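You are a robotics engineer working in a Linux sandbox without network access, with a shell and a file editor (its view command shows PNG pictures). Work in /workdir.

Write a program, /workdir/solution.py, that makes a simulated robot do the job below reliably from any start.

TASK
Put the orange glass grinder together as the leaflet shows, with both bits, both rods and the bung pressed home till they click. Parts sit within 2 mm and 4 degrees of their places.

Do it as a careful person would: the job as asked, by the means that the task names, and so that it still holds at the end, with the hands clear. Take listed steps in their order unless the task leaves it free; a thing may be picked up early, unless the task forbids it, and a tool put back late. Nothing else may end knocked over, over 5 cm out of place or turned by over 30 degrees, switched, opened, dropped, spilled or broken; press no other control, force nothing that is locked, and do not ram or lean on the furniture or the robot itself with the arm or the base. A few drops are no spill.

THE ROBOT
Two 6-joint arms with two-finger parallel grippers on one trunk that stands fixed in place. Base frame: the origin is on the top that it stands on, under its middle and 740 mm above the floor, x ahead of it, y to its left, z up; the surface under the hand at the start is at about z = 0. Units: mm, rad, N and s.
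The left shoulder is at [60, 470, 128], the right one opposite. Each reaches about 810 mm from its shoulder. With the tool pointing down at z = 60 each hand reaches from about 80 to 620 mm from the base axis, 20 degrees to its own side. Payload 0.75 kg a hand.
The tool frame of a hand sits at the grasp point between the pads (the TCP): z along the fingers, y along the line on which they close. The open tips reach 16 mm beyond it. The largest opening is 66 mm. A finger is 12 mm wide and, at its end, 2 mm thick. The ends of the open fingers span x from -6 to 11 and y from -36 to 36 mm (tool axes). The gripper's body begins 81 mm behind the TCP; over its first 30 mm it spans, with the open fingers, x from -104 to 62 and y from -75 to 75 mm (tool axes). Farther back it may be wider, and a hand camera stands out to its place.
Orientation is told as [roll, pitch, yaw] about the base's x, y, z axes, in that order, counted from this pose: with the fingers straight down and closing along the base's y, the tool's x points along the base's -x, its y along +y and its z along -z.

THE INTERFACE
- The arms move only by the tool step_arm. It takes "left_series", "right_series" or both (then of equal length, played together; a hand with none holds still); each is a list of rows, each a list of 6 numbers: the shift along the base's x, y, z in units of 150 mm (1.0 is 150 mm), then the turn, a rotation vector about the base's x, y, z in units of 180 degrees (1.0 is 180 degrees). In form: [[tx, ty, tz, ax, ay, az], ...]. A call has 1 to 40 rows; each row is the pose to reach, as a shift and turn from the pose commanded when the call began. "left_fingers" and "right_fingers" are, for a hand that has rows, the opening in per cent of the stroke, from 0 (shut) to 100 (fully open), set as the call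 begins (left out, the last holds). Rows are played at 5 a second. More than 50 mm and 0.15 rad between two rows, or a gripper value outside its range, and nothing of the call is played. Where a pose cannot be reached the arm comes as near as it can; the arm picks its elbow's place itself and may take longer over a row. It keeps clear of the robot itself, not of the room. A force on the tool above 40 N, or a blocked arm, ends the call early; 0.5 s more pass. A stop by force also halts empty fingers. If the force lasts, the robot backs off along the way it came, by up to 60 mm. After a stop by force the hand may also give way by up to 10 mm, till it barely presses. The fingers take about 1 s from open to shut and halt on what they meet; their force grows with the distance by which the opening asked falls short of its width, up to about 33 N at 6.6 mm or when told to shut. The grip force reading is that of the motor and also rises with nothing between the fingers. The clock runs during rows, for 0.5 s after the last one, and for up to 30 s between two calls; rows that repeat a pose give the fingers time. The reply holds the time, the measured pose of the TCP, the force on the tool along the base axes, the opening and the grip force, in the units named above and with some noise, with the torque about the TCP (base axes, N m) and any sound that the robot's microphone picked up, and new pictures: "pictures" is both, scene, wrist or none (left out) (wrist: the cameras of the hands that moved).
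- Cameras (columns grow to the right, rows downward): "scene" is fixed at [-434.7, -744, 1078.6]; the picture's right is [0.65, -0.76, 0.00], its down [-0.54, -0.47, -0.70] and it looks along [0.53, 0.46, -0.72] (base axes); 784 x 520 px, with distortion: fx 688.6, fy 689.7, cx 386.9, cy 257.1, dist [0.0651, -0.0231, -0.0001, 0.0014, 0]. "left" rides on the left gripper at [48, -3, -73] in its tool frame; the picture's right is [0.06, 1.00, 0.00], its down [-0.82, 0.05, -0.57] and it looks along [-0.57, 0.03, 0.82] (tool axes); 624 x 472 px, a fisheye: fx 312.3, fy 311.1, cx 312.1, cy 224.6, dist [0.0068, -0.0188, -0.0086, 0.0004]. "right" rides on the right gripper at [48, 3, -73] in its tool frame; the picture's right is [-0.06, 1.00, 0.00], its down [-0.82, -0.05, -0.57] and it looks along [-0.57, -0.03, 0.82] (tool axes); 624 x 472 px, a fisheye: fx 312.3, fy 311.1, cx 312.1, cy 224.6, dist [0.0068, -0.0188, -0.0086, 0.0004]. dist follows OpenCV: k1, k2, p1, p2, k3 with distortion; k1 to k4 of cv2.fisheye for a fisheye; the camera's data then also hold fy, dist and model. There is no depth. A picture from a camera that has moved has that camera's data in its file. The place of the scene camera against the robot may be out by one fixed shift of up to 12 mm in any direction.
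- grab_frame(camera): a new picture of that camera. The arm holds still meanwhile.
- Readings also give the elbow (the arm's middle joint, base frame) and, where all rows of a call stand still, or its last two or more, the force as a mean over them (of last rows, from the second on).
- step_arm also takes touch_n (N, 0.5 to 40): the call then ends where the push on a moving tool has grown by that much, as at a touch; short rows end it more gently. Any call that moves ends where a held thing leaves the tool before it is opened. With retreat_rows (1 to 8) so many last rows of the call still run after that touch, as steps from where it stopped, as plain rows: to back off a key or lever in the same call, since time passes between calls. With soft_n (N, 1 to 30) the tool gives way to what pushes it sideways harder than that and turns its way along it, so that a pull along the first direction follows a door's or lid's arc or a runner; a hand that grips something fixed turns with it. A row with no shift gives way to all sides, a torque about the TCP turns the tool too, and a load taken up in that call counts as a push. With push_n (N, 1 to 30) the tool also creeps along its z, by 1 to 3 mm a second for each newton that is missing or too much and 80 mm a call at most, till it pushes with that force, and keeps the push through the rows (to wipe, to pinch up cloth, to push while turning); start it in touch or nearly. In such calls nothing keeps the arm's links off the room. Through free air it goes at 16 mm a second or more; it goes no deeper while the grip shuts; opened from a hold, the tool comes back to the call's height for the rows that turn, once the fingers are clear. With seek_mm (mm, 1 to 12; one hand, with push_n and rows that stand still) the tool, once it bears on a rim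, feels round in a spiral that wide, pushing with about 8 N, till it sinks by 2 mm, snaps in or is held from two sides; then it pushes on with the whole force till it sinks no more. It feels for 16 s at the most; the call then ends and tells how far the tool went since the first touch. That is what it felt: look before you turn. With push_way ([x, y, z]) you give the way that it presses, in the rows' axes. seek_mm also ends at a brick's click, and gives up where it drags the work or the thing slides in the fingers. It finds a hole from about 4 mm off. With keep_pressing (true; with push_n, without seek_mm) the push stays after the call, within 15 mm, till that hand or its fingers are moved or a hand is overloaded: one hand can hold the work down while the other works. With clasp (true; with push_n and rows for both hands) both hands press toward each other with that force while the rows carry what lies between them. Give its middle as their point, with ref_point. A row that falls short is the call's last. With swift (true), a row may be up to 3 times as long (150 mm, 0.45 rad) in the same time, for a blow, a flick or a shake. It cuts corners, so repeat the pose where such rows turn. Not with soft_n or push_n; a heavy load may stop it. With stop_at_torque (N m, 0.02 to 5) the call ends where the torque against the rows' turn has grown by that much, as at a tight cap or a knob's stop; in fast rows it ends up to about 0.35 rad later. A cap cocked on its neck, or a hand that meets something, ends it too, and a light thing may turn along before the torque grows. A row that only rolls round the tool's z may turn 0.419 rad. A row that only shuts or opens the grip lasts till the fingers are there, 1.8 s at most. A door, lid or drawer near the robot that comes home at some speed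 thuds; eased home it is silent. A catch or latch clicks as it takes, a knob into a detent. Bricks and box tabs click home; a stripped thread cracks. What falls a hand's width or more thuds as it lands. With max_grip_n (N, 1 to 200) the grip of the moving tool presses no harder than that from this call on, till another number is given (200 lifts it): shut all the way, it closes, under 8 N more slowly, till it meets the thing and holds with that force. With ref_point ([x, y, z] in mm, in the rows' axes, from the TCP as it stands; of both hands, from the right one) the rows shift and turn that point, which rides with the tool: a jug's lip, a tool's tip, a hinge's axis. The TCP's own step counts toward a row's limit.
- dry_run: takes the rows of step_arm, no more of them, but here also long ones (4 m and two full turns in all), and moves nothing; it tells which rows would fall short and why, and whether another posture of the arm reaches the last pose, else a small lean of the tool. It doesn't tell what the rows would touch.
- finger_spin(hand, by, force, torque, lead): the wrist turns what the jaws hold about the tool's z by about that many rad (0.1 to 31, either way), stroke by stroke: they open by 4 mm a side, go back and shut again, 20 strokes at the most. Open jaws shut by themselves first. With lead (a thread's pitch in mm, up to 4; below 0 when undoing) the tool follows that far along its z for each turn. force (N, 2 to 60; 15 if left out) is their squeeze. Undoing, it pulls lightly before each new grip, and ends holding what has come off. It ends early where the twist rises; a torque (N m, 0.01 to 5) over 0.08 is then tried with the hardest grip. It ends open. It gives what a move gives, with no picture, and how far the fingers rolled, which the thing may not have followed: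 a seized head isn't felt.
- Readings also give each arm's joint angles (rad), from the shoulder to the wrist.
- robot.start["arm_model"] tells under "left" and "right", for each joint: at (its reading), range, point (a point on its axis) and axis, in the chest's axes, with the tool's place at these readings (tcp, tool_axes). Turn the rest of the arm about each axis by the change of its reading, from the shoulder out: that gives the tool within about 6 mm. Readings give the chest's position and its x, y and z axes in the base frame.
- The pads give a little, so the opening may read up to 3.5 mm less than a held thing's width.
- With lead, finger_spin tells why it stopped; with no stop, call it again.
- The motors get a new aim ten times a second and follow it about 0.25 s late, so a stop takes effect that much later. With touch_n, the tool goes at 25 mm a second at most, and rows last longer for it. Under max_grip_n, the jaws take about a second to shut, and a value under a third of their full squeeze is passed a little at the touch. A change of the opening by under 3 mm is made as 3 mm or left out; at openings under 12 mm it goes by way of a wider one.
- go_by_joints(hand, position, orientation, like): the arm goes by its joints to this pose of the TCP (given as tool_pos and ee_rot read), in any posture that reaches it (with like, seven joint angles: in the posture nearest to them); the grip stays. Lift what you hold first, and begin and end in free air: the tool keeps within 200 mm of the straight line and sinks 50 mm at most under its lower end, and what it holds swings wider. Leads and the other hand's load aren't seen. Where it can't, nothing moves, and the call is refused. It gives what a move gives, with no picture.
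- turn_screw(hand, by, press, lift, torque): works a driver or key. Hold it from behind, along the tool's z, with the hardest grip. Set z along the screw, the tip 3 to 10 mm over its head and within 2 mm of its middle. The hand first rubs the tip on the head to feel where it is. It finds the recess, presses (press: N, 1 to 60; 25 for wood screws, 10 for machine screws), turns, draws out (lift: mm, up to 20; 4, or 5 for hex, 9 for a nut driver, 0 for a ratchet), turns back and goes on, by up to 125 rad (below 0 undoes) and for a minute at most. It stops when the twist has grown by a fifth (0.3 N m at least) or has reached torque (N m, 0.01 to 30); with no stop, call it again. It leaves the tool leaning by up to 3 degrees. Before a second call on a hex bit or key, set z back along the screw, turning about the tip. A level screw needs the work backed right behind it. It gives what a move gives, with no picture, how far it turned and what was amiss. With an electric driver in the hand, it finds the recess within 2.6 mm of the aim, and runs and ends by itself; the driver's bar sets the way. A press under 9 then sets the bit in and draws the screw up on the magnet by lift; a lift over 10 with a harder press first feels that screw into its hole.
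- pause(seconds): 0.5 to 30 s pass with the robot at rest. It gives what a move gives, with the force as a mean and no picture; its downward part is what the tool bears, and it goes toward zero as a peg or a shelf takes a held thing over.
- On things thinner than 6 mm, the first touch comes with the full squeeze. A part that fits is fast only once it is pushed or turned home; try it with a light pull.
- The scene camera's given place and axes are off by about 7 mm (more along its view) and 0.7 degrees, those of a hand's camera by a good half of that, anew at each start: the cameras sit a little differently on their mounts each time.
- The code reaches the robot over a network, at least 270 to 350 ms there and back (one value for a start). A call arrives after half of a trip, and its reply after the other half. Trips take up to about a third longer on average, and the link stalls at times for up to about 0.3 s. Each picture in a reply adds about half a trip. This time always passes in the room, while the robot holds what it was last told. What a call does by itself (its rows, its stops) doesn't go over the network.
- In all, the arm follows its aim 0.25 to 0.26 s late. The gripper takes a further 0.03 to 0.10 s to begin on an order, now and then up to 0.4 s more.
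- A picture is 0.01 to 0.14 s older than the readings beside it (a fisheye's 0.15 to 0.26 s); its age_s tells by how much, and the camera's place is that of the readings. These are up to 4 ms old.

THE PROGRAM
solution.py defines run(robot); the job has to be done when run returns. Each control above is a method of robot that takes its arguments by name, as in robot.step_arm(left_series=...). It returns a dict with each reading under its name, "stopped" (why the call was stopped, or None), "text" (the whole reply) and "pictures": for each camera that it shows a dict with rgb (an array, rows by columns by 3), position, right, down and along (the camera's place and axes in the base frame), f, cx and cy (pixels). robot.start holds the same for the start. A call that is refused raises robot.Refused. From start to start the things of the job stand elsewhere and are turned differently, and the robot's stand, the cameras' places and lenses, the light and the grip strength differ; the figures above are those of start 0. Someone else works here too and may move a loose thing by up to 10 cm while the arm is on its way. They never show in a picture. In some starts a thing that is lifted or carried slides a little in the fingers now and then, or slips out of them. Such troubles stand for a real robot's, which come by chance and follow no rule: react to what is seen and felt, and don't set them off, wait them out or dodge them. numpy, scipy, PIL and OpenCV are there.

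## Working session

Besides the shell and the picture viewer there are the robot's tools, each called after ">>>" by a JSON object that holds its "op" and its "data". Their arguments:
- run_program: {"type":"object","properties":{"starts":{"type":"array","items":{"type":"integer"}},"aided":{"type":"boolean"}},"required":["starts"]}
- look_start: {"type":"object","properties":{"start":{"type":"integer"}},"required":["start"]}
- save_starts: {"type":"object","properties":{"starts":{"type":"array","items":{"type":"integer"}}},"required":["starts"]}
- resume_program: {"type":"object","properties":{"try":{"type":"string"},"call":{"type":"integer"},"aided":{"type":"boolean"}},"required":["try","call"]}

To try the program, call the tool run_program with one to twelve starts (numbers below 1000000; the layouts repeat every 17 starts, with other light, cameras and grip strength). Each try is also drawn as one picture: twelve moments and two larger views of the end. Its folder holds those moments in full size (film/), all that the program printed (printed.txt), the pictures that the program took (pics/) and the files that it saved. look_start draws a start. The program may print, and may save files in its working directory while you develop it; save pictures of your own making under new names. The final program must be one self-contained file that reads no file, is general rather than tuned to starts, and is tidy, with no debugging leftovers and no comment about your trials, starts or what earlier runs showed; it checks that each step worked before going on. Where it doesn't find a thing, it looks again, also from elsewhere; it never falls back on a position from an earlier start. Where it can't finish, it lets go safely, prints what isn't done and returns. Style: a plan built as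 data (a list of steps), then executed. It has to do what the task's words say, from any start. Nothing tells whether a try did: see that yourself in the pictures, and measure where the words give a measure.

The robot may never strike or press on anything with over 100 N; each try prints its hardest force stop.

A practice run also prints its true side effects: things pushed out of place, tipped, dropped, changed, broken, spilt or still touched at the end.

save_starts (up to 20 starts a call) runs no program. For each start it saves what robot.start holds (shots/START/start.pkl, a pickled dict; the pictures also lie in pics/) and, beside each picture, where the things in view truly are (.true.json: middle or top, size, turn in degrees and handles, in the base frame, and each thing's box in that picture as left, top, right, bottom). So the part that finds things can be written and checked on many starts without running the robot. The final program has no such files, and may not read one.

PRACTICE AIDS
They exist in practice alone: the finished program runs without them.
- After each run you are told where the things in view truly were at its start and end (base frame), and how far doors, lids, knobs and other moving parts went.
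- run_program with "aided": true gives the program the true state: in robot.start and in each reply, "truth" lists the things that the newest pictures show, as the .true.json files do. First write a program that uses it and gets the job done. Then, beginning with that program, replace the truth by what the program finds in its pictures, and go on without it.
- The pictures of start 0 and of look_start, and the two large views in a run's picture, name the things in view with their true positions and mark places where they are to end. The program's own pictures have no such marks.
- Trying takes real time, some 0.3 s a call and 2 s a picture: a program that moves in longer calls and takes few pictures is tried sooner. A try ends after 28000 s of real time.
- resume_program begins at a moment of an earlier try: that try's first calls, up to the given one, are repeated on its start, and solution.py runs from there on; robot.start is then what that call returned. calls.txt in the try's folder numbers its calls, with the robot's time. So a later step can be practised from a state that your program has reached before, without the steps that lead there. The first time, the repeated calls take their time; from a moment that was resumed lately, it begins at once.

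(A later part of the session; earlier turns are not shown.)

```bash
cd /workdir/dev && cat p55_view.py p60_room.py
```

```text
# ------------------------------------------------------------------ finding things in a picture

STILL = spread(0.1, 0.1, 0.15, 0.05, 0.05, 0.05)


class Sight:
    """How a thing expected at some pose, with that covariance, shows in a picture."""

    def __init__(self, view, shape, T, covariance, others):
        picture, self.fit, self.score, self.support = view.picture, None, 0.0, 0.0
        patch = Patch(picture, shape, T, others)
        self.distance = np.linalg.norm(apply(T, np.mean(shape.bounds, 0)))
        reach = np.ptp(shape.bounds, axis=0).max() / 2
        vague = np.sqrt(np.trace(covariance[:3, :3]) + reach ** 2 * np.trace(covariance[3:, 3:])) / self.distance > 0.016
        if vague and len(patch.points) > 30:
            patch = Patch(picture, shape, patch.search(covariance), others)
            patch = Patch(picture, shape, patch.search(covariance / 16, 4), others)
        _, self.agreement, self.share = patch.rate()
        if self.share > 0.1 and (self.agreement > 0.25 or not vague):
            self.fit = Fit(picture, shape, patch.pose, covariance, others, view.up, 3.0 if vague else None)
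            self.score, self.support = self.fit.score, self.fit.support
            _, self.agreement, self.share = Patch(picture, shape, self.fit.pose, others).rate()
        pixels = np.median(np.ptp(shape.bounds, axis=0)) * picture.focal[0] / self.distance
        self.agreement = min(1.0, self.agreement * (1 + 6 / pixels))  # blur dulls the colours of what looks small
        self.worth = self.score * self.agreement
        self.good = self.support > 6 and self.score > 0.38 and self.agreement > 0.4 and self.worth > 0.24


class View:
    """A picture of a hand's camera, held against the belief."""

    def __init__(self, belief, hand, picture):
        self.belief, self.hand, self.picture, self.camera = belief, hand, picture, hand + " camera"
        self.up = belief.where(self.camera)[2, :3]

    def bodies(self, but=()):
        """The known things, as the camera should see them."""
        things = [(KINDS[name].shape, self.belief.where(name, self.camera)) for name in self.belief.things() if name not in but]
        return things + [(FIXED, inverse(self.belief.where(self.camera)))]

    def shows(self, name):
        """The share of the thing that should be in view."""
        return Patch(self.picture, KINDS[name].shape, self.belief.where(name, self.camera), self.bodies([name])).rate()[2]

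    def sight(self, name, slack=0):
        T, covariance = self.belief.where(name, self.camera), self.belief.doubt(name, self.camera)
        return Sight(self, KINDS[name].shape, T, covariance + self.blur(name) + slack, self.bodies([name]))

    def blur(self, name):
        """What a fit is off by, beyond its own noise."""
        kind = KINDS[name]
        far = np.linalg.norm(apply(self.belief.where(name, self.camera), kind.middle)) / 100
        mm, degrees = 0.05 + 0.08 * far, 0.05 + 5 * far / kind.size.max()
        return spread(mm, mm, mm, degrees, degrees, degrees)

    def learn(self, name, sight, limit=60):
        """Takes a sight into the belief, unless it is poor or at odds with it."""
        if not sight.good:
            return False
        measured = (name, self.camera, sight.fit.pose, sight.fit.info, sight.fit.pull, self.blur(name))
        sight.surprise = self.belief.surprise(*measured)
        if sight.surprise < limit:
            self.belief.observe(*measured)
        return sight.surprise < limit

    def blobs(self, kind, but):
        """Rays to spots of the thing's colours that nothing known accounts for, with the height of what lies under them."""
        picture, eye = self.picture, self.belief.where(self.camera)
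        mask = (np.max([picture.likeness(c) for c in kind.colours], 0) > 0.5) & (picture.clear > 0)
        v, u = (2 * i for i in np.nonzero(mask[::2, ::2]))
        rays = picture.rays(np.c_[u, v])
        down = rays @ eye[:3, :3].T
        ground = eye[:3, 3] - down * (eye[2, 3] / np.minimum(down[:, 2:], -1e-3))
        depth, _, colour = cast_all(self.bodies(but), rays, -3.0)
        alike = [NAMES.index(c) for c in kind.colours]
        keep = (np.abs(ground[:, :2] - (300, 0)) < (480, 700)).all(1) & ~np.isin(colour, alike)
        if "leaflet" in self.belief.things() and "leaflet" not in but:
            keep &= np.isinf(cast_all([(KINDS["leaflet"].shape, self.belief.where("leaflet", self.camera))], rays, -6.0)[0])
        mask = np.zeros((mask.shape[0] // 2 + 1, mask.shape[1] // 2 + 1), np.uint8)
        mask[v[keep] // 2, u[keep] // 2] = 1
        count, labels = cv2.connectedComponents(cv2.dilate(mask, np.ones((3, 3), np.uint8)))
        label, table, found = labels[v // 2, u // 2] * keep, picture.likeness("table")[::2, ::2] > 0.4, []
        for i in np.flatnonzero(np.bincount(label, minlength=count)[1:] > 2) + 1:
            ray, under = unit(rays[label == i].mean(0)), np.median(depth[label == i])
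            slope = -(eye[2, :3] @ ray)
            height = max(0, eye[2, 3] - slope * under)
            area = np.sum(label == i) * (2 * (eye[2, 3] - height) / slope / picture.focal[0]) ** 2
            blob = (labels == i).astype(np.uint8)[:table.shape[0], :table.shape[1]]
            ring = (cv2.dilate(blob, np.ones((5, 5), np.uint8)) > blob) & (picture.clear[::2, ::2] > 0)
            ratio = area / np.prod(np.sort(kind.size)[1:])
            if slope > 0.35 and 0.03 < ratio < 4 and (height > 0 or table[ring].sum() > 0.3 * ring.sum()):
                found.append((abs(np.log(ratio / 0.7)), ray, height))
        return [blob[1:] for blob in sorted(found, key=lambda blob: blob[0])[:4]]

    def attempt(self, shape, guess, covariance, but):
        self.belief.place("guess", guess, None, covariance)
        T, doubt = self.belief.where("guess", self.camera), self.belief.doubt("guess", self.camera)
        sight = Sight(self, shape, T, doubt + STILL, self.bodies(but))
        sight.guess, sight.covariance = guess, covariance
        return sight

    def guesses(self, kind, shape, rest, ray, height, others):
        """Poses in which the thing would rest so with its middle near that ray, the likeliest first."""
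        eye, rated = self.belief.where(self.camera), []
        same = kind.repeats if abs(rest[2, 2]) > 0.99 else 1
        for yaw in np.arange(0, 360 / same, 22.5 if kind.size.max() > 100 else 30) if same else [0]:
            T = frame((0, 0, height), turn(EZ * yaw * DEG)) @ rest
            middle, way = apply(T, kind.middle), eye[:3, :3] @ ray
            T = frame(eye[:3, 3] + way * (middle[2] - eye[2, 3]) / way[2] - middle) @ T
            patch = Patch(self.picture, shape, inverse(eye) @ T, others)
            if kind.size.max() < 100 and len(patch.points) > 30:
                patch = Patch(self.picture, shape, patch.search(lying(T, 5, 10), 3), others)
            rated.append((patch.rate()[0], eye @ patch.pose))
        return [T for _, T in sorted(rated, key=lambda pair: -pair[0])]

    def examine(self, name, ray, height, but):
        """The best sight of the thing on that ray; things mostly stand upright."""
        kind, others, sights = KINDS[name], self.bodies(but), []
        shape = LOADED_STAND if name == "stand" and "shield" not in self.belief.things() else kind.shape
        mm = 0.15 * kind.size.max()
        for rest in kind.rests:
            for T in self.guesses(kind, shape, rest, ray, height, others)[:2]:
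                sights.append(self.attempt(shape, T, lying(T, mm, 14, height > 0), but))
                sights[-1].worth *= 1 if rest is kind.rests[0] else 0.9
        best = max(sights, key=lambda sight: sight.worth)
        if best.fit and kind.repeats == 1:
            found = level(self.belief.where(self.camera) @ best.fit.pose, best.guess)
            for quarter in range(1, 4) if kind.size[0] / kind.size[1] < 1.2 else [2]:
                T = found @ frame(rotation=turn(EZ * quarter * np.pi / 2))
                sights.append(self.attempt(shape, T, lying(T, 0.3 * mm, 3, height > 0), but))
        return max(sights, key=lambda sight: sight.worth)

    def leaflet(self):
        """Sights of the leaflet, for which each orange picture on white is taken as its view from above."""
        picture, eye = self.picture, self.belief.where(self.camera)
        paper = cv2.blur(picture.likeness("white") * picture.clear, (51, 51)) > 0.3
        printed = cv2.blur(picture.likeness("orange") * picture.clear * paper, (9, 9)) > 0.12
        _, _, boxes, _ = cv2.connectedComponentsWithStats(printed.astype(np.uint8))
        T = frame(rotation=turn(-EZ * np.pi / 2)) @ KINDS["leaflet"].rests[0]
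        panel, sights = apply(T, (102, 0, 44)), []
        for box in sorted(boxes[1:], key=lambda box: -box[2] * box[3])[:8]:
            way = eye[:3, :3] @ picture.rays(box[:2] + box[2:4] / 2)
            if min(box[2:4]) > 22 and way[2] < -0.3:
                guess = frame(eye[:3, 3] + way * (panel[2] - eye[2, 3]) / way[2] - panel) @ T
                A = riding(frame((-102, 0, -44)))
                sights.append(self.attempt(KINDS["leaflet"].shape, guess, A @ lying(T, 8, 8) @ A.T + spread(1, 1, 1, 1, 0.3, 0.3), ["leaflet"]))
        return [sight for sight in sights if sight.support > 16]

    def find(self, name):
        """Looks all over the picture for the thing, and tells whether it was found."""
        kind, but = KINDS[name], [name] + [n for n in self.belief.things() if self.belief.rides(n, name)]
        sights = self.leaflet() if name == "leaflet" else []
        for ray, height in [] if name == "leaflet" else self.blobs(kind, but):
            sight = self.examine(name, ray, height, but)
            rivals = [n for n in KINDS if n != name and KINDS[n].colours is kind.colours is YELLOWS]
            if sight.good and all(self.examine(n, ray, height, but).worth < sight.worth for n in rivals):
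                sights.append(sight)
        sights = [s for s in sights if s.good and s.worth > 0.28 and s.score > 0.44 and (name == "leaflet" or s.share > 0.6 and s.distance < 620)]
        if not sights:
            return False
        best = max(sights, key=lambda sight: sight.worth)
        T = level(self.belief.where(self.camera) @ best.fit.pose, best.guess)
        self.belief.place(name, T, None, best.covariance + lying(T, 60, 30) - lying(T, 0, 0))
        if name == "stand" and "shield" not in self.belief.things():
            for rider, shift in ON_STAND.items():
                self.belief.place(rider, frame(shift), name, spread(0.6, 0.6, 0.3, 1.5, 1.5, 0.5))
        return self.learn(name, best, np.inf)

    def follow(self, name, least):
        """Learns from the thing if at least that share should be in view, and if it is about where it was."""
        belief = self.belief
        if np.linalg.norm(belief.where(name, self.camera)[:3, 3]) > 550 or self.shows(name) < least:
            return False
        if self.learn(name, self.sight(name)):
            return True
        if belief.parent[name] is None:
            slack = lying(belief.where(name), 4, 4)
        elif belief.parent[name] == self.hand:
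            A = riding(inverse(PAD) @ belief.pose[name])
            slack = A @ spread(3, 0.5, 3, 1.5, 8, 1.5) @ A.T
        else:
            slack = spread(2, 2, 2, 3, 3, 3)
        sight = self.sight(name, slack)
        if not sight.good or sight.score < 0.45:
            return False
        belief.loosen(name, slack)
        return self.learn(name, sight)


def lying(T, mm, degrees, askew=False):
    """Covariance of a thing at T that may be shifted and turned on a level top."""
    A = riding(frame(rotation=T[:3, :3]))
    return A @ (spread(mm, mm, 3, 6, 6, degrees) if askew else spread(mm, mm, 0.2, 0.15, 0.15, degrees)) @ A.T


def level(T, like):
    """The pose nearest to T that rests as `like` does."""
    R = T[:3, :3] @ like[:3, :3].T
    return frame((*T[:2, 3], like[2, 3]), turn(EZ * np.arctan2(R[1, 0] - R[0, 1], R[0, 0] + R[1, 1])) @ like[:3, :3])


# ------------------------------------------------------------------ keeping clear of things

def hand_spheres(opening):
    """The gripper as spheres (x, y, z, radius) in tool axes, the roomier the farther from the tips."""
    spheres = []
    for z in (15, 11, 6, 0, -7, -15, -25, -37, -50, -66):
        thick = min(2 + 0.4 * (15 - z), 26)
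        far, near = max(-2 - 0.37 * (16 - z), -30), min(8 + 0.19 * (16 - z) + 0.35 * max(0, -25 - z), 28)
        for x in np.linspace(far + thick / 2, near - thick / 2, 3):
            spheres += [(x, side * (opening + thick) / 2, z, thick / 2 + 0.03 * (15 - z)) for side in (1, -1)]
    for x, y, z in itertools.product(np.linspace(-88, 46, 7), np.linspace(-59, 59, 6), (-97, -130)):
        spheres.append((x, y, z, 23))
    return np.array(spheres + [(54, 0, -84, 26), (0, 0, -165, 55)])


def body_spheres(shape):
    """A held thing as spheres that fill the box round it."""
    low, high = shape.bounds
    radius = min(high - low) / 2
    axes = [np.linspace(a + radius, b - radius, int(np.ceil((b - a - 2 * radius) / 14)) + 1) for a, b in zip(low, high)]
    return np.array([(*p, radius) for p in itertools.product(*axes)])


class Room:
    """What an arm has to keep clear of: the table, the robot itself, and things as (shape, pose) pairs."""

    def __init__(self, belief, hand, things, other_arm=np.zeros((0, 4))):
        self.belief, self.hand, self.balls = belief, hand, other_arm
        self.things = [(shape, inverse(T), *shape.bounds) for shape, T in things + [(FIXED, np.eye(4))]]

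    def gaps(self, points, radii):
        """The free room round spheres, up to 40 mm."""
        flat, radii = points.reshape(-1, 3), np.broadcast_to(radii, points.shape[:-1]).ravel()
        gaps = np.minimum(flat[:, 2] - radii, 40)
        for shape, back, low, high in self.things:
            local = apply(back, flat)
            near = np.flatnonzero(np.maximum(low - local, local - high).max(1) < gaps + radii)
            gaps[near] = np.minimum(gaps[near], shape.distance(local[near]) - radii[near])
        for ball in self.balls:
            gaps = np.minimum(gaps, np.linalg.norm(flat - ball[:3], axis=1) - ball[3] - radii)
        return gaps.reshape(points.shape[:-1])

    def clearance(self, q, spheres):
        """The least free room round the arm and these spheres on its tool, for each row of joint angles."""
        elbow, wrist, T = self.belief.links_at(self.hand, q)
        forearm = wrist[:, None] + np.linspace(0, 1, 5)[:, None] * (elbow - wrist)[:, None]
        points = spheres[:, :3] @ T[:, :3, :3].transpose(0, 2, 1) + T[:, None, :3, 3]
        return self.gaps(np.concatenate([points, forearm], 1), np.r_[spheres[:, 3], [55] * 5]).min(1)

    @staticmethod
    def detours(start, goal):
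        """Corners for a way from start to goal: first the plain ones, then ones drawn at random."""
        up, rng = np.array([0, -1, 0, 0, 1, 0.0]), np.random.default_rng(0)
        for a, b in sorted(itertools.product((0, 0.08, 0.16, 0.3, 0.5), repeat=2), key=sum):
            yield [start + a * up, goal + b * up]
        for (reach, height, lean), a in itertools.product(((300, 300, 0), (200, 300, 0), (420, 330, 15), (200, 380, 5)), (0, 0.1)):
            yield [start + a * up, *[np.r_[q[0], over(0, reach, height, lean)[1:5], q[5]] for q in (start, goal)], goal + a * up]
        for _ in range(250):
            high = over(0, rng.uniform(200, 450), rng.uniform(230, 380), rng.uniform(0, 25))
            high[0] = start[0] + rng.random() * (goal[0] - start[0]) + rng.normal(0, 0.35)
            a, b = rng.choice((0, 0.08, 0.16, 0.3), 2)
            yield [start + a * up, np.r_[high[:5], start[5]], np.r_[high[:5], goal[5]], goal + b * up]

    def route(self, start, goal, spheres):
        """A path of joint angles that keeps clear of things, or None."""
        ends = self.clearance(np.array([start, goal]), spheres)
        low, high = np.minimum(LOW + 0.12, np.minimum(start, goal)), np.maximum(HIGH - 0.12, np.maximum(start, goal))
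        best = (-np.inf, None)
        for count, detour in enumerate(self.detours(start, goal)):
            corners = [start, *np.clip(detour, low, high), goal]
            path = np.vstack([[start]] + [np.linspace(a, b, int(np.linalg.norm((b - a) * MM_PER_RAD) / 14) + 2)[1:]
                                          for a, b in zip(corners, corners[1:]) if np.any(a != b)])
            gone = np.r_[0, np.cumsum(np.linalg.norm(np.diff(path, axis=0) * MM_PER_RAD, axis=1))]
            wanted = np.minimum(35, np.minimum(ends[0] - 1 + 0.2 * gone, ends[1] - 1 + 0.2 * (gone[-1] - gone)))
            clearance = self.clearance(path, spheres)
            spare = np.min(clearance - wanted)
            if spare > best[0] and clearance.min() > min(*ends, 12) - 4:
                best = (spare, path)
            if best[0] >= -0.1 * max(0, count - 30):
                break
        return best[1]


def strain(q):
    """How ill postures suit the arm; infinite where it cannot take them."""
    margin = np.minimum(q - LOW, HIGH - q)
    cost = 8 * np.maximum(0, 0.45 - margin[..., 2]) ** 2 + 6 * np.maximum(0, 0.7 - margin[..., 4]) ** 2
    cost += 0.1 * q[..., 3] ** 2 + 0.02 * q[..., 5] ** 2 + 0.5 * np.maximum(0, 0.5 - margin[..., 5])
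    return np.where((margin > [0.1, 0.1, 0.2, 0.6, 0.08, 0.15]).all(-1) & (q[..., 4] > 0.25), cost, np.inf)


def paced(path, pace=42):
    """Rows along a path, so many mm apart, eased in and out."""
    steps = np.abs(np.diff(path, axis=0))
    steps = np.maximum(np.linalg.norm(steps * MM_PER_RAD, axis=1), steps[:, 3:].max(1) * 330)
    gone = np.r_[0, np.cumsum(steps + 1e-9)]
    speeds = np.ones(int(gone[-1] / pace) + 3)
    speeds[0], speeds[-2:] = 0.5, (0.6, 0.25)
    marks = np.cumsum(speeds) / speeds.sum() * gone[-1]
    return np.stack([np.interp(marks, gone, column) for column in path.T], 1)
```

```bash
cd /workdir/dev && cat p70_rig.py p75_grips.py p80_job.py
```

```text
# ------------------------------------------------------------------ moving and looking

HANDS = ("left", "right")
PARKED = over(0, 230, 320)
LOOKOUTS = [(40, 200, 0), (55, 400, 0), (95, 200, 0), (10, 400, 0), (35, 350, 20), (-15, 200, 0), (75, 330, 0)]  # waist, reach, lean


class Trouble(Exception):
    """Something went otherwise than meant."""


def raised(T, height):
    return frame(EZ * height) @ T


class Rig:
    """The arms and their cameras, with all that is believed about the table."""

    def __init__(self, robot):
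        self.robot, self.arms = robot, {hand: Arm(robot, hand) for hand in HANDS}
        self.belief = Belief(self.arms.values())
        self.table, self.widths, self.pictures = {hand: [] for hand in HANDS}, {}, {}
        for hand, arm in self.arms.items():
            mount = camera_mount([Picture(robot.start["pictures"][hand])], arm.side, arm.opening)
            self.belief.place(hand + " camera", mount, hand, spread(0.3, 0.3, 0.3, 0.2, 0.2, 0.2))

    def held(self, hand):
        return next((name for name in self.belief.things() if self.belief.parent[name] == hand), None)

    def room(self, hand, but=(), extra=(), alone=False):
        """What the hand has to keep clear of; if alone, the other arm counts as parked."""
        other = HANDS[hand == "left"]
        elbow, wrist, T = self.belief.links_at(other, PARKED if alone else self.arms[other].joints)
        balls = [(*p, 55) for p in np.linspace(elbow, wrist, 5)] + [(*apply(T, (-20, 0, -125)), 115), (*apply(T, (0, 0, -35)), 62)]
        things = [(KINDS[name].shape, self.belief.where(name)) for name in self.belief.things()
                  if name not in but and name != self.held(hand)]
        return Room(self.belief, hand, things + list(extra), np.array(balls))

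    def spheres(self, hand, opening=0):
        """The hand and what it holds, as spheres in the tool's axes."""
        spheres, name = hand_spheres(max(opening, self.arms[hand].opening)), self.held(hand)
        if name:
            body = body_spheres(KINDS[name].shape)
            spheres = np.vstack([spheres, np.c_[apply(self.belief.where(name, hand), body[:, :3]), body[:, 3]]])
        return spheres

    def follow(self, hand, path, **options):
        """Moves along the path of joint angles. Tells whether a touch that was asked for ended the move."""
        stopped = self.arms[hand].follow(path, **options)
        self.belief.track(self.arms[hand])
        if stopped and not ("touch_n" in options and "asked" in stopped):
            raise Trouble(stopped)
        return bool(stopped)

    def stay(self, hand, rows, step=0, **options):
        """Holds the aim, after a small step if one is given, while the fingers or the robot's own pressing do their work."""
        arm = self.arms[hand]
        stopped = arm.send([arm.aim + step] * rows, **options)
        self.belief.track(arm)
        return stopped

    def go(self, hand, goal, opening=None):
        """Travels through free air to these joint angles."""
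        if np.abs(goal - self.arms[hand].joints).max() > 0.04:
            self.arms[hand].regain_aim()
            path = self.room(hand).route(self.arms[hand].joints, goal, self.spheres(hand, opening or 0))
            if path is None:
                raise Trouble(f"the {hand} arm has no free way")
            self.follow(hand, paced(path, 30 if self.held(hand) else 42), opening=opening)
        elif opening is not None:
            self.stay(hand, 4, opening=opening)

    def slide(self, hand, tool, pace=8.0, **options):
        """Moves the true tool straight to a pose, at so many mm a row."""
        start = self.belief.where(hand)
        d = offset(start, tool)
        rows = int(max(np.linalg.norm(d[:3]), 100 * np.linalg.norm(d[3:])) / pace) + 1
        shares = np.r_[np.arange(1, rows) / (rows - 0.6), 1]
        path = self.belief.joints_for(hand, np.array([nudge(start, share * d) for share in shares]))
        if np.any((path < LOW) | (path > HIGH)) or np.abs(np.diff(np.vstack([self.arms[hand].joints, path]), axis=0)).max() > 0.4:
            raise Trouble(f"the {hand} arm can't go straight there")
        return self.follow(hand, path, **options)

    def miss(self, name, pose):
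        """How far the frame is from a pose: sideways and upward in mm, and turned in degrees."""
        T = self.belief.where(name)
        return np.linalg.norm((T - pose)[:2, 3]), (T - pose)[2, 3], np.linalg.norm(offset(T, pose)[3:]) / DEG

    def bring(self, hand, name, pose, within, pace=6.0):
        """Takes the hand, or what it holds, straight to a pose and then sideways in small steps till it is there."""
        b, arm, fine = self.belief, self.arms[hand], [0, 4, 5]  # the joints that stick least
        for _ in range(3):
            sideways, height, turned = self.miss(name, pose)
            if sideways < 2 + within and abs(height) < 2 + within and turned < 0.6 + 0.5 * within:
                break
            self.slide(hand, pose @ b.where(hand, name), pace)
        lever = KINDS[name].size.max() / 2 if name in KINDS and KINDS[name].repeats else 10
        for _ in range(6):
            T = b.where(name)
            weights = np.zeros((3, 6))
            weights[:2, :3], weights[2, 3:] = T[:2, :3], lever * T[2, :3]
            error = weights @ offset(T, pose)
            if np.linalg.norm(error) < within:
                break
            step = np.zeros(6)
            step[fine] = np.linalg.lstsq((weights @ riding(b.where(name, hand)) @ jacobian(arm.joints))[:, fine], error, rcond=0.01)[0]
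            self.stay(hand, 2, step=np.clip(0.8 * step, -0.008, 0.008))

    def view(self, hand):
        """A new picture, with its colours set right by those of the table."""
        data = self.robot.grab_frame(camera=hand)["pictures"][hand]
        if len(self.table[hand]) < 4:
            rgb = np.asarray(data["rgb"], float).reshape(-1, 3)[::7]
            self.table[hand].append(rgb[(rgb[:, 1] > 1.2 * rgb[:, 0] + 3) & (rgb[:, 2] > 1.15 * rgb[:, 0])])
        picture = Picture(data, COLOURS["table"][:3] / np.median(np.vstack(self.table[hand]), 0))
        opening = self.widths[hand] if self.held(hand) else self.arms[hand].opening
        mask_fingers(picture, self.belief.pose[hand + " camera"], opening)
        self.pictures[hand] = picture
        return View(self.belief, hand, picture)

    def look(self, hand, wanted=()):
        """Takes a picture and learns from the wanted things and from the large ones near by."""
        view = self.view(hand)
        marks = [name for name in ("base", "grid", "pan", "stand") if name in self.belief.things() and name not in wanted]
        view.seen = [name for name in marks + list(wanted) if view.follow(name, 0.1 if name in wanted else 0.3)]
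        return view

    def survey(self, wanted):
        """Looks over the table from ever more places till the wanted things are found anew."""
        missing = [name for name in KINDS if name in wanted]
        self.park()
        for waist, reach, lean in LOOKOUTS:
            for hand, arm in self.arms.items():
                self.go(hand, over(-arm.side * waist, reach, 320, lean), None if self.held(hand) else 66)
                view = self.look(hand)
                missing = [name for name in missing if not view.find(name)]
                if reach > 250:
                    self.go(hand, PARKED)
                if not missing:
                    break
            if not missing:
                break
        self.park()
        return missing

    def park(self, but=None):
        for hand in HANDS:
            if hand != but:
                self.go(hand, PARKED)

    def viewpoint(self, hand, name, distance, near, used):
        """Joint angles with a free view of the thing, near to some and from another side than those used."""
        b, room = self.belief, self.room(hand)
        spot, mount = apply(b.where(name), KINDS[name].middle), b.pose[hand + " camera"]
        aimed = inverse(frame(apply(mount, distance * np.array([0, -0.27, 0.96]))))
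        tools = np.array([frame(spot, turn(EZ * heading * DEG) @ turn(-EY * lean * DEG) @ DOWN) @ aimed
                          for heading, lean in itertools.product(range(0, 360, 15), (0, 15, 30, 45))])
        q, eyes = b.joints_for(hand, tools), (tools @ mount)[:, :3, 3]
        cost = strain(q) + 0.3 * np.abs(q - near).sum(1) + np.abs(tools[:, 2, 2] + 0.96)
        cost += np.where(room.clearance(q, self.spheres(hand, 66)) > 25, 0, np.inf)
        between = eyes[:, None] + np.linspace(0, 0.9, 16)[:, None] * (spot - eyes)[:, None]
        cost += 0.5 * np.maximum(0, 8 - self.room(hand, [n for n in b.things() if n == name or b.rides(n, name)]).gaps(between, 0).min(1))
        for other in used:
            cost += 3 * np.exp(-np.sum((q - other) ** 2, 1))
        return q[cost.argmin()] if np.isfinite(cost.min()) else None

    def vantage(self, hand, name, tool):
        """Joint angles that put the tool as near that pose as gives a fair view of the thing past what the hand holds."""
        b, held, rated = self.belief, self.held(hand), []
        shifts = np.array(list(itertools.product(range(-120, 121, 30), range(-120, 121, 30), (0, 40))))
        tools = np.array([frame(shift) @ tool for shift in shifts])
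        q = b.joints_for(hand, tools)
        costs = np.linalg.norm(shifts, axis=1) / 200 + 0.2 * strain(q)
        costs += np.where(self.room(hand).clearance(q, self.spheres(hand)) > np.where(shifts.any(1), 15, -np.inf), 0, np.inf)
        for i in np.argsort(costs):
            if rated and costs[i] >= min(rated)[0]:
                break
            back = inverse(tools[i] @ b.pose[hand + " camera"])
            load = [(KINDS[held].shape, b.where(held, hand + " camera"))]
            share = Patch(self.pictures[hand], KINDS[name].shape, back @ b.where(name), load).rate()[2]
            rated.append((costs[i] + 3 * max(0, 0.4 - share), i))
        return q[min(rated)[1]]

    def locate(self, hand, name, near):
        """Takes a close look at the thing; if it is no longer there, looks for it from elsewhere."""
        used, size = [], KINDS[name].size.max()
        for attempt, distance in enumerate((150, 190, 280, 170, 230)):
            if attempt == 3 and self.survey([name]):
                raise Trouble("can't find it")
            q = self.viewpoint(hand, name, distance + 0.6 * size, near, used)
            if q is None:
                continue
            used.append(q)
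            self.go(hand, q, None if self.held(hand) else 66)
            loose, before = self.belief.parent[name] is None and size < 100, self.belief.where(name)
            view = self.look(hand, [] if loose else [name])
            if name in view.seen or view.find(name):
                if distance < 200 and np.linalg.norm((self.belief.where(name) - before)[:3, 3]) < 40:
                    return
                used = []
        if used:
            raise Trouble("can't get a close look at it")

# ------------------------------------------------------------------ choosing how to take hold

class Grips:
    """The ways to hold a thing, as tool poses in its axes: one row for each way, one column for
    each turn of the thing that leaves it looking the same."""

    def __init__(self, kind, width, spots, headings, force=200):
        self.width, self.force, self.opening = width, force, min(width + 15, 66)
        tilts = np.arange(-60, 61, 7.5)
        turns = [frame(rotation=turn(EZ * a)) for a in np.linspace(0, 2 * np.pi, kind.repeats or 24, endpoint=False)]
        ways = list(itertools.product(spots, headings, tilts))
        self.tools = np.array([[T @ frame(spot[:3], turn(EZ * heading * DEG) @ turn(EY * tilt * DEG) @ DOWN) @ inverse(PAD)
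                                for T in turns] for spot, heading, tilt in ways])
        self.cost = np.array([spot[3] + 0.8 * (tilt / 45) ** 2 for spot, _, tilt in ways])


# Spots are x, y, z and how much worse they hold than the best one.
GRIPS = {
    "pan": Grips(KINDS["pan"], 2.75, [(0, 66.5, 14, 0), (0, -66.5, 14, 0)], (0, 180)),
    "grid": Grips(KINDS["grid"], 3.2, [(61.2, 0, 14, 0), (-61.2, 0, 14, 0)], (90, 270)),
    "bung": Grips(KINDS["bung"], 22, [(0, 0, 14, 0)], (0,)),
    "sponge": Grips(KINDS["sponge"], 26, [(0, 0, 36, 0)], (90,), force=6),
    "large bit": Grips(KINDS["large bit"], 19, [(0, 0, 13, 0), (0, 0, 16, 0.2)], (0,)),
    "small bit": Grips(KINDS["small bit"], 14, [(0, 0, 7.5, 0), (0, 0, 9.5, 0.2)], (0,)),
    "first rod": Grips(ROD, 10, [(0, 0, 33, 0), (0, 0, 48, 0.3), (0, 0, 64, 0.6)], (0,)),
    "shield": Grips(KINDS["shield"], 5, [(0, 0, 93, 0), (25, 0, 93, 0.3), (-25, 0, 93, 0.3)], (0,)),
}
GRIPS["second rod"] = GRIPS["first rod"]


def grip_costs(rig, hand, name, pose, rise):
    """For each way to hold the thing at that pose and to rise from there: its cost and its best turn."""
    grips, b = GRIPS[name], rig.belief
    tools = pose @ grips.tools
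    low, high = b.joints_for(hand, tools), b.joints_for(hand, raised(tools, rise))
    cost = np.maximum(strain(low), strain(high)) + np.where(np.abs(high - low).max(-1) < 1.0, 0, np.inf)
    able = np.isfinite(cost) & (tools[..., 2, 2] < -0.4)
    cost[~able] = np.inf
    if able.any():
        spheres, room = hand_spheres(grips.opening), rig.room(hand, [name], [(KINDS[name].shape, pose)], alone=True)
        tips = spheres[:, 2] > -10
        near, far = room.clearance(low[able], spheres[tips]), room.clearance(low[able], spheres[~tips])
        for share in (0.15, 0.5):
            between = low[able] + share * (high - low)[able]
            near, far = np.minimum(near, room.clearance(between, spheres[tips])), np.minimum(far, room.clearance(between, spheres[~tips]))
        cost[able] += np.where((near > 0.3) & (far > 0.3), 0.1 * np.maximum(0, 3 - near) ** 2 + 0.04 * np.maximum(0, 5 - far) ** 2, np.inf)
    return cost.min(1), cost.argmin(1)


class Carry:
    """The best way for one hand to take a thing from one pose to another, given the grip costs at both."""

    def __init__(self, name, picks, places, stopover=None):
        grips = GRIPS[name]
        totals = {hand: picks[hand][0] + places[hand][0] + grips.cost for hand in HANDS}
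        self.hand = hand = min(HANDS, key=lambda hand: totals[hand].min())
        way = totals[hand].argmin()
        self.cost, self.stopover, self.grip = totals[hand][way], stopover, grips.tools[way, picks[hand][1][way]]
        self.spin = grips.tools[way, places[hand][1][way]] @ inverse(self.grip)


def stopovers(rig, name):
    """Poses in which the thing could be set down on free spots of the table."""
    kind, chosen = KINDS[name], []
    spots = np.array(list(itertools.product(range(80, 461, 20), range(-400, 401, 20), [10.0])))
    free = np.min([shape.distance(apply(back, spots)) for shape, back, *_ in rig.room("left", [name]).things], 0)
    free -= np.linalg.norm(kind.size[:2]) / 2
    for i in np.argsort(np.hypot(spots[:, 0] - 200, spots[:, 1]) - 3 * np.minimum(free, 70)):
        if free[i] > 20 and len(chosen) < 5 and all(np.linalg.norm(spots[i] - spot) > 110 for spot in chosen):
            chosen.append(spots[i])
    overturned = rig.belief.where(name)[2, 2] < -0.5
    for spot, yaw in itertools.product(chosen, np.arange(0, 360 / kind.repeats, 30) if kind.repeats else np.arange(0, 360, 45 if overturned else 360)):
        yield frame(spot * (1, 1, 0), turn(EZ * yaw * DEG)) @ (resting(kind.shape, EX, 90) if overturned else np.eye(4))


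def plan_carry(rig, name, seat, rise):
    """How to get the thing to its seat: with one grip if that goes well, or else by way of the table."""
    def costs(pose):
        return {hand: grip_costs(rig, hand, name, pose, rise) for hand in HANDS}

    picks, places = costs(rig.belief.where(name)), costs(seat)
    best = Carry(name, picks, places)
    for pose in stopovers(rig, name) if best.cost > 3.5 else ():
        between = costs(pose)
        first = Carry(name, picks, between, pose)
        first.cost += Carry(name, between, places).cost + 1.5
        best = min(best, first, key=lambda carry: carry.cost)
    if np.isinf(best.cost):
        raise Trouble("no way to take hold of it")
    return best


# ------------------------------------------------------------------ the job

# A part goes onto another thing at a seat. It comes straight down, is lined up at the heights `halts`
# above the seat, and either rests there or is pressed till it clicks.
Step = collections.namedtuple("Step", "part onto seat halts clicks")
PLAN = [
    Step("pan", "base", (0, -15, TOP), (80, 61, 28), False),
    Step("grid", "pan", (0, 0, LEDGE), (60, 42, 13), False),
    Step("bung", "grid", (36, -40, PLATE - 7), (45, 26, 13), True),
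    Step("sponge", "grid", (0, 37.5, 3.6 - LEDGE), (65, 42, 28), False),
    Step("large bit", "base", (*SHAFT, TOP + 21.5), (70, 52, 39), True),
    Step("small bit", "base", (*SHAFT, TOP + 43.5), (48, 30, 17), True),
    Step("first rod", "base", (SOCKET_X, SOCKET_Y, TOP - 14), (52, 33, 20), True),
    Step("second rod", "base", (-SOCKET_X, SOCKET_Y, TOP - 14), (52, 33, 20), True),
    Step("shield", "base", (0, SOCKET_Y, TOP + 10), (85, 69, 57), False),
]


def seat_of(rig, step):
    return rig.belief.where(step.onto) @ frame(step.seat)


def pick_up(rig, name, carry, rise):
    """Comes down on the thing by sight, takes hold and lifts it."""
    b, hand, grips = rig.belief, carry.hand, GRIPS[name]
    rig.go(hand, b.joints_for(hand, raised(b.where(name) @ carry.grip, max(rise, 55))), grips.opening + 10)
    for height, within in ((45, 2.0), (22, 1.0), (0, 0.8)):
        rig.bring(hand, hand, raised(b.where(name) @ carry.grip, height), within, 6)
        if name not in rig.look(hand, [name]).seen:
            raise Trouble("lost sight of it on the way down")
        if height == 45:
            rig.stay(hand, 2, opening=grips.opening)
    rig.bring(hand, hand, b.where(name) @ carry.grip, 0.7, 4)
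    rig.stay(hand, 8, opening=0, max_grip_n=grips.force)
    if not -5 < rig.arms[hand].opening - grips.width < 2.5:
        raise Trouble("the fingers missed it")
    b.hang(name, hand)
    rig.widths[hand], pad = grips.width, carry.grip @ PAD
    b.loosen(name, spread(0.3, 2, 0.3, 2, 0.7, 3), pad)
    pinch = np.diag(1 / np.square([np.inf, 0.15, np.inf, 0.4 * DEG, np.inf, 0.4 * DEG]))
    b.observe(name, hand, inverse(carry.grip), riding(pad).T @ pinch @ riding(pad))
    rig.slide(hand, raised(b.where(hand), rise), 6)
    b.loosen(hand, b.BEND)
    if name not in rig.look(hand, [name]).seen:
        raise Trouble("it isn't in the hand")


def line_up(rig, hand, name, goal, halts, marks):
    """Brings the held thing down over its goal, halt by halt, checking by sight."""
    b = rig.belief

    def over_goal():
        return raised(goal(), halts[0]) @ b.where(hand, name)

    for mark in marks:
        rig.go(hand, rig.vantage(hand, mark, over_goal()))
        print('   vantage', np.round(rig.miss(hand, over_goal()), 1), rig.look(hand, [mark, name]).seen)
    rig.go(hand, b.joints_for(hand, over_goal()))
    for height in halts:
        within = 2.0 if height == halts[0] else 0.55 if height == halts[-1] else 0.9
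        for _ in range(3):
            rig.bring(hand, name, raised(goal(), height), within, 6)
            b.loosen(name, spread(0.15, 0.05, 0.15, 0.1, 0.2, 0.1), b.where(hand, name) @ PAD)
            seen = rig.look(hand, marks + [name]).seen
            if name not in seen:
                raise Trouble("lost sight of it in the hand")
            sideways, _, turned = rig.miss(name, raised(goal(), height))
            print('   halt', height, seen, np.round(rig.miss(name, raised(goal(), height)), 2))
            if sideways < 0.3 + within and turned < 0.8 + within:
                break


def let_go(rig, hand, name, parent):
    """Opens the fingers and lifts them clear."""
    b = rig.belief
    rig.stay(hand, 6, opening=GRIPS[name].opening)
    b.hang(name, parent)
    b.loosen(name, spread(0.7, 0.7, 1, 1, 1, 1))
    b.loosen(hand, b.BEND)
    rig.slide(hand, raised(b.where(hand), 45), 8)


def put_in(rig, step, carry):
    b, hand, name = rig.belief, carry.hand, step.part
    arm = rig.arms[hand]

    def goal():
        return seat_of(rig, step) @ carry.spin

    line_up(rig, hand, name, goal, step.halts, [step.onto])
    clicks = arm.clicks
    def show(tag, stopped):
        print("   " + tag, np.round(rig.miss(name, goal()), 2), arm.force, arm.clicks - clicks, stopped)

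    show("push", rig.stay(hand, 12, push_n=5, push_way=[0, 0, -1], soft_n=2))
    if rig.miss(name, goal())[1] > step.halts[-1] - 9:
        show("seek", rig.stay(hand, 3, push_n=10, push_way=[0, 0, -1], seek_mm=3))
    if step.clicks:
        for force in (14, 20, 27):
            if arm.clicks == clicks:
                show(f"press {force}", rig.stay(hand, 12, push_n=force, push_way=[0, 0, -1], soft_n=2))
        show("relax", rig.stay(hand, 8, push_n=1, push_way=[0, 0, -1]))
    let_go(rig, hand, name, step.onto)
    seen = rig.look(hand, [step.onto, name]).seen
    print("   after", seen, np.round(rig.miss(name, goal()), 2))


def do_step(rig, step):
    b, name = rig.belief, step.part
    for _ in range(3):
        carry = plan_carry(rig, name, seat_of(rig, step), step.halts[0])
        rig.park(but=carry.hand)
        rig.locate(carry.hand, name, b.joints_for(carry.hand, b.where(name) @ carry.grip))
        hand, carry = carry.hand, plan_carry(rig, name, seat_of(rig, step), step.halts[0])
        print(name, carry.hand, round(carry.cost, 2), "tilt", round(np.degrees(angle_between(carry.grip[:3, 2], -EZ))), carry.stopover is not None)
        if carry.hand != hand:
            continue
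        pick_up(rig, name, carry, step.halts[0])
        if carry.stopover is None:
            return put_in(rig, step, carry)
        pose = carry.stopover @ carry.spin
        line_up(rig, hand, name, lambda: pose, (40, 10), [])
        rig.slide(hand, raised(pose, -4) @ b.where(hand, name), 2.5, touch_n=6)
        let_go(rig, hand, name, None)


def run(robot):
    rig = Rig(robot)
    rig.survey(set(KINDS) - set(ON_STAND))
    for step in PLAN:
        try:
            do_step(rig, step)
        except Trouble as trouble:
            print("TROUBLE", step.part, trouble)
            break
```

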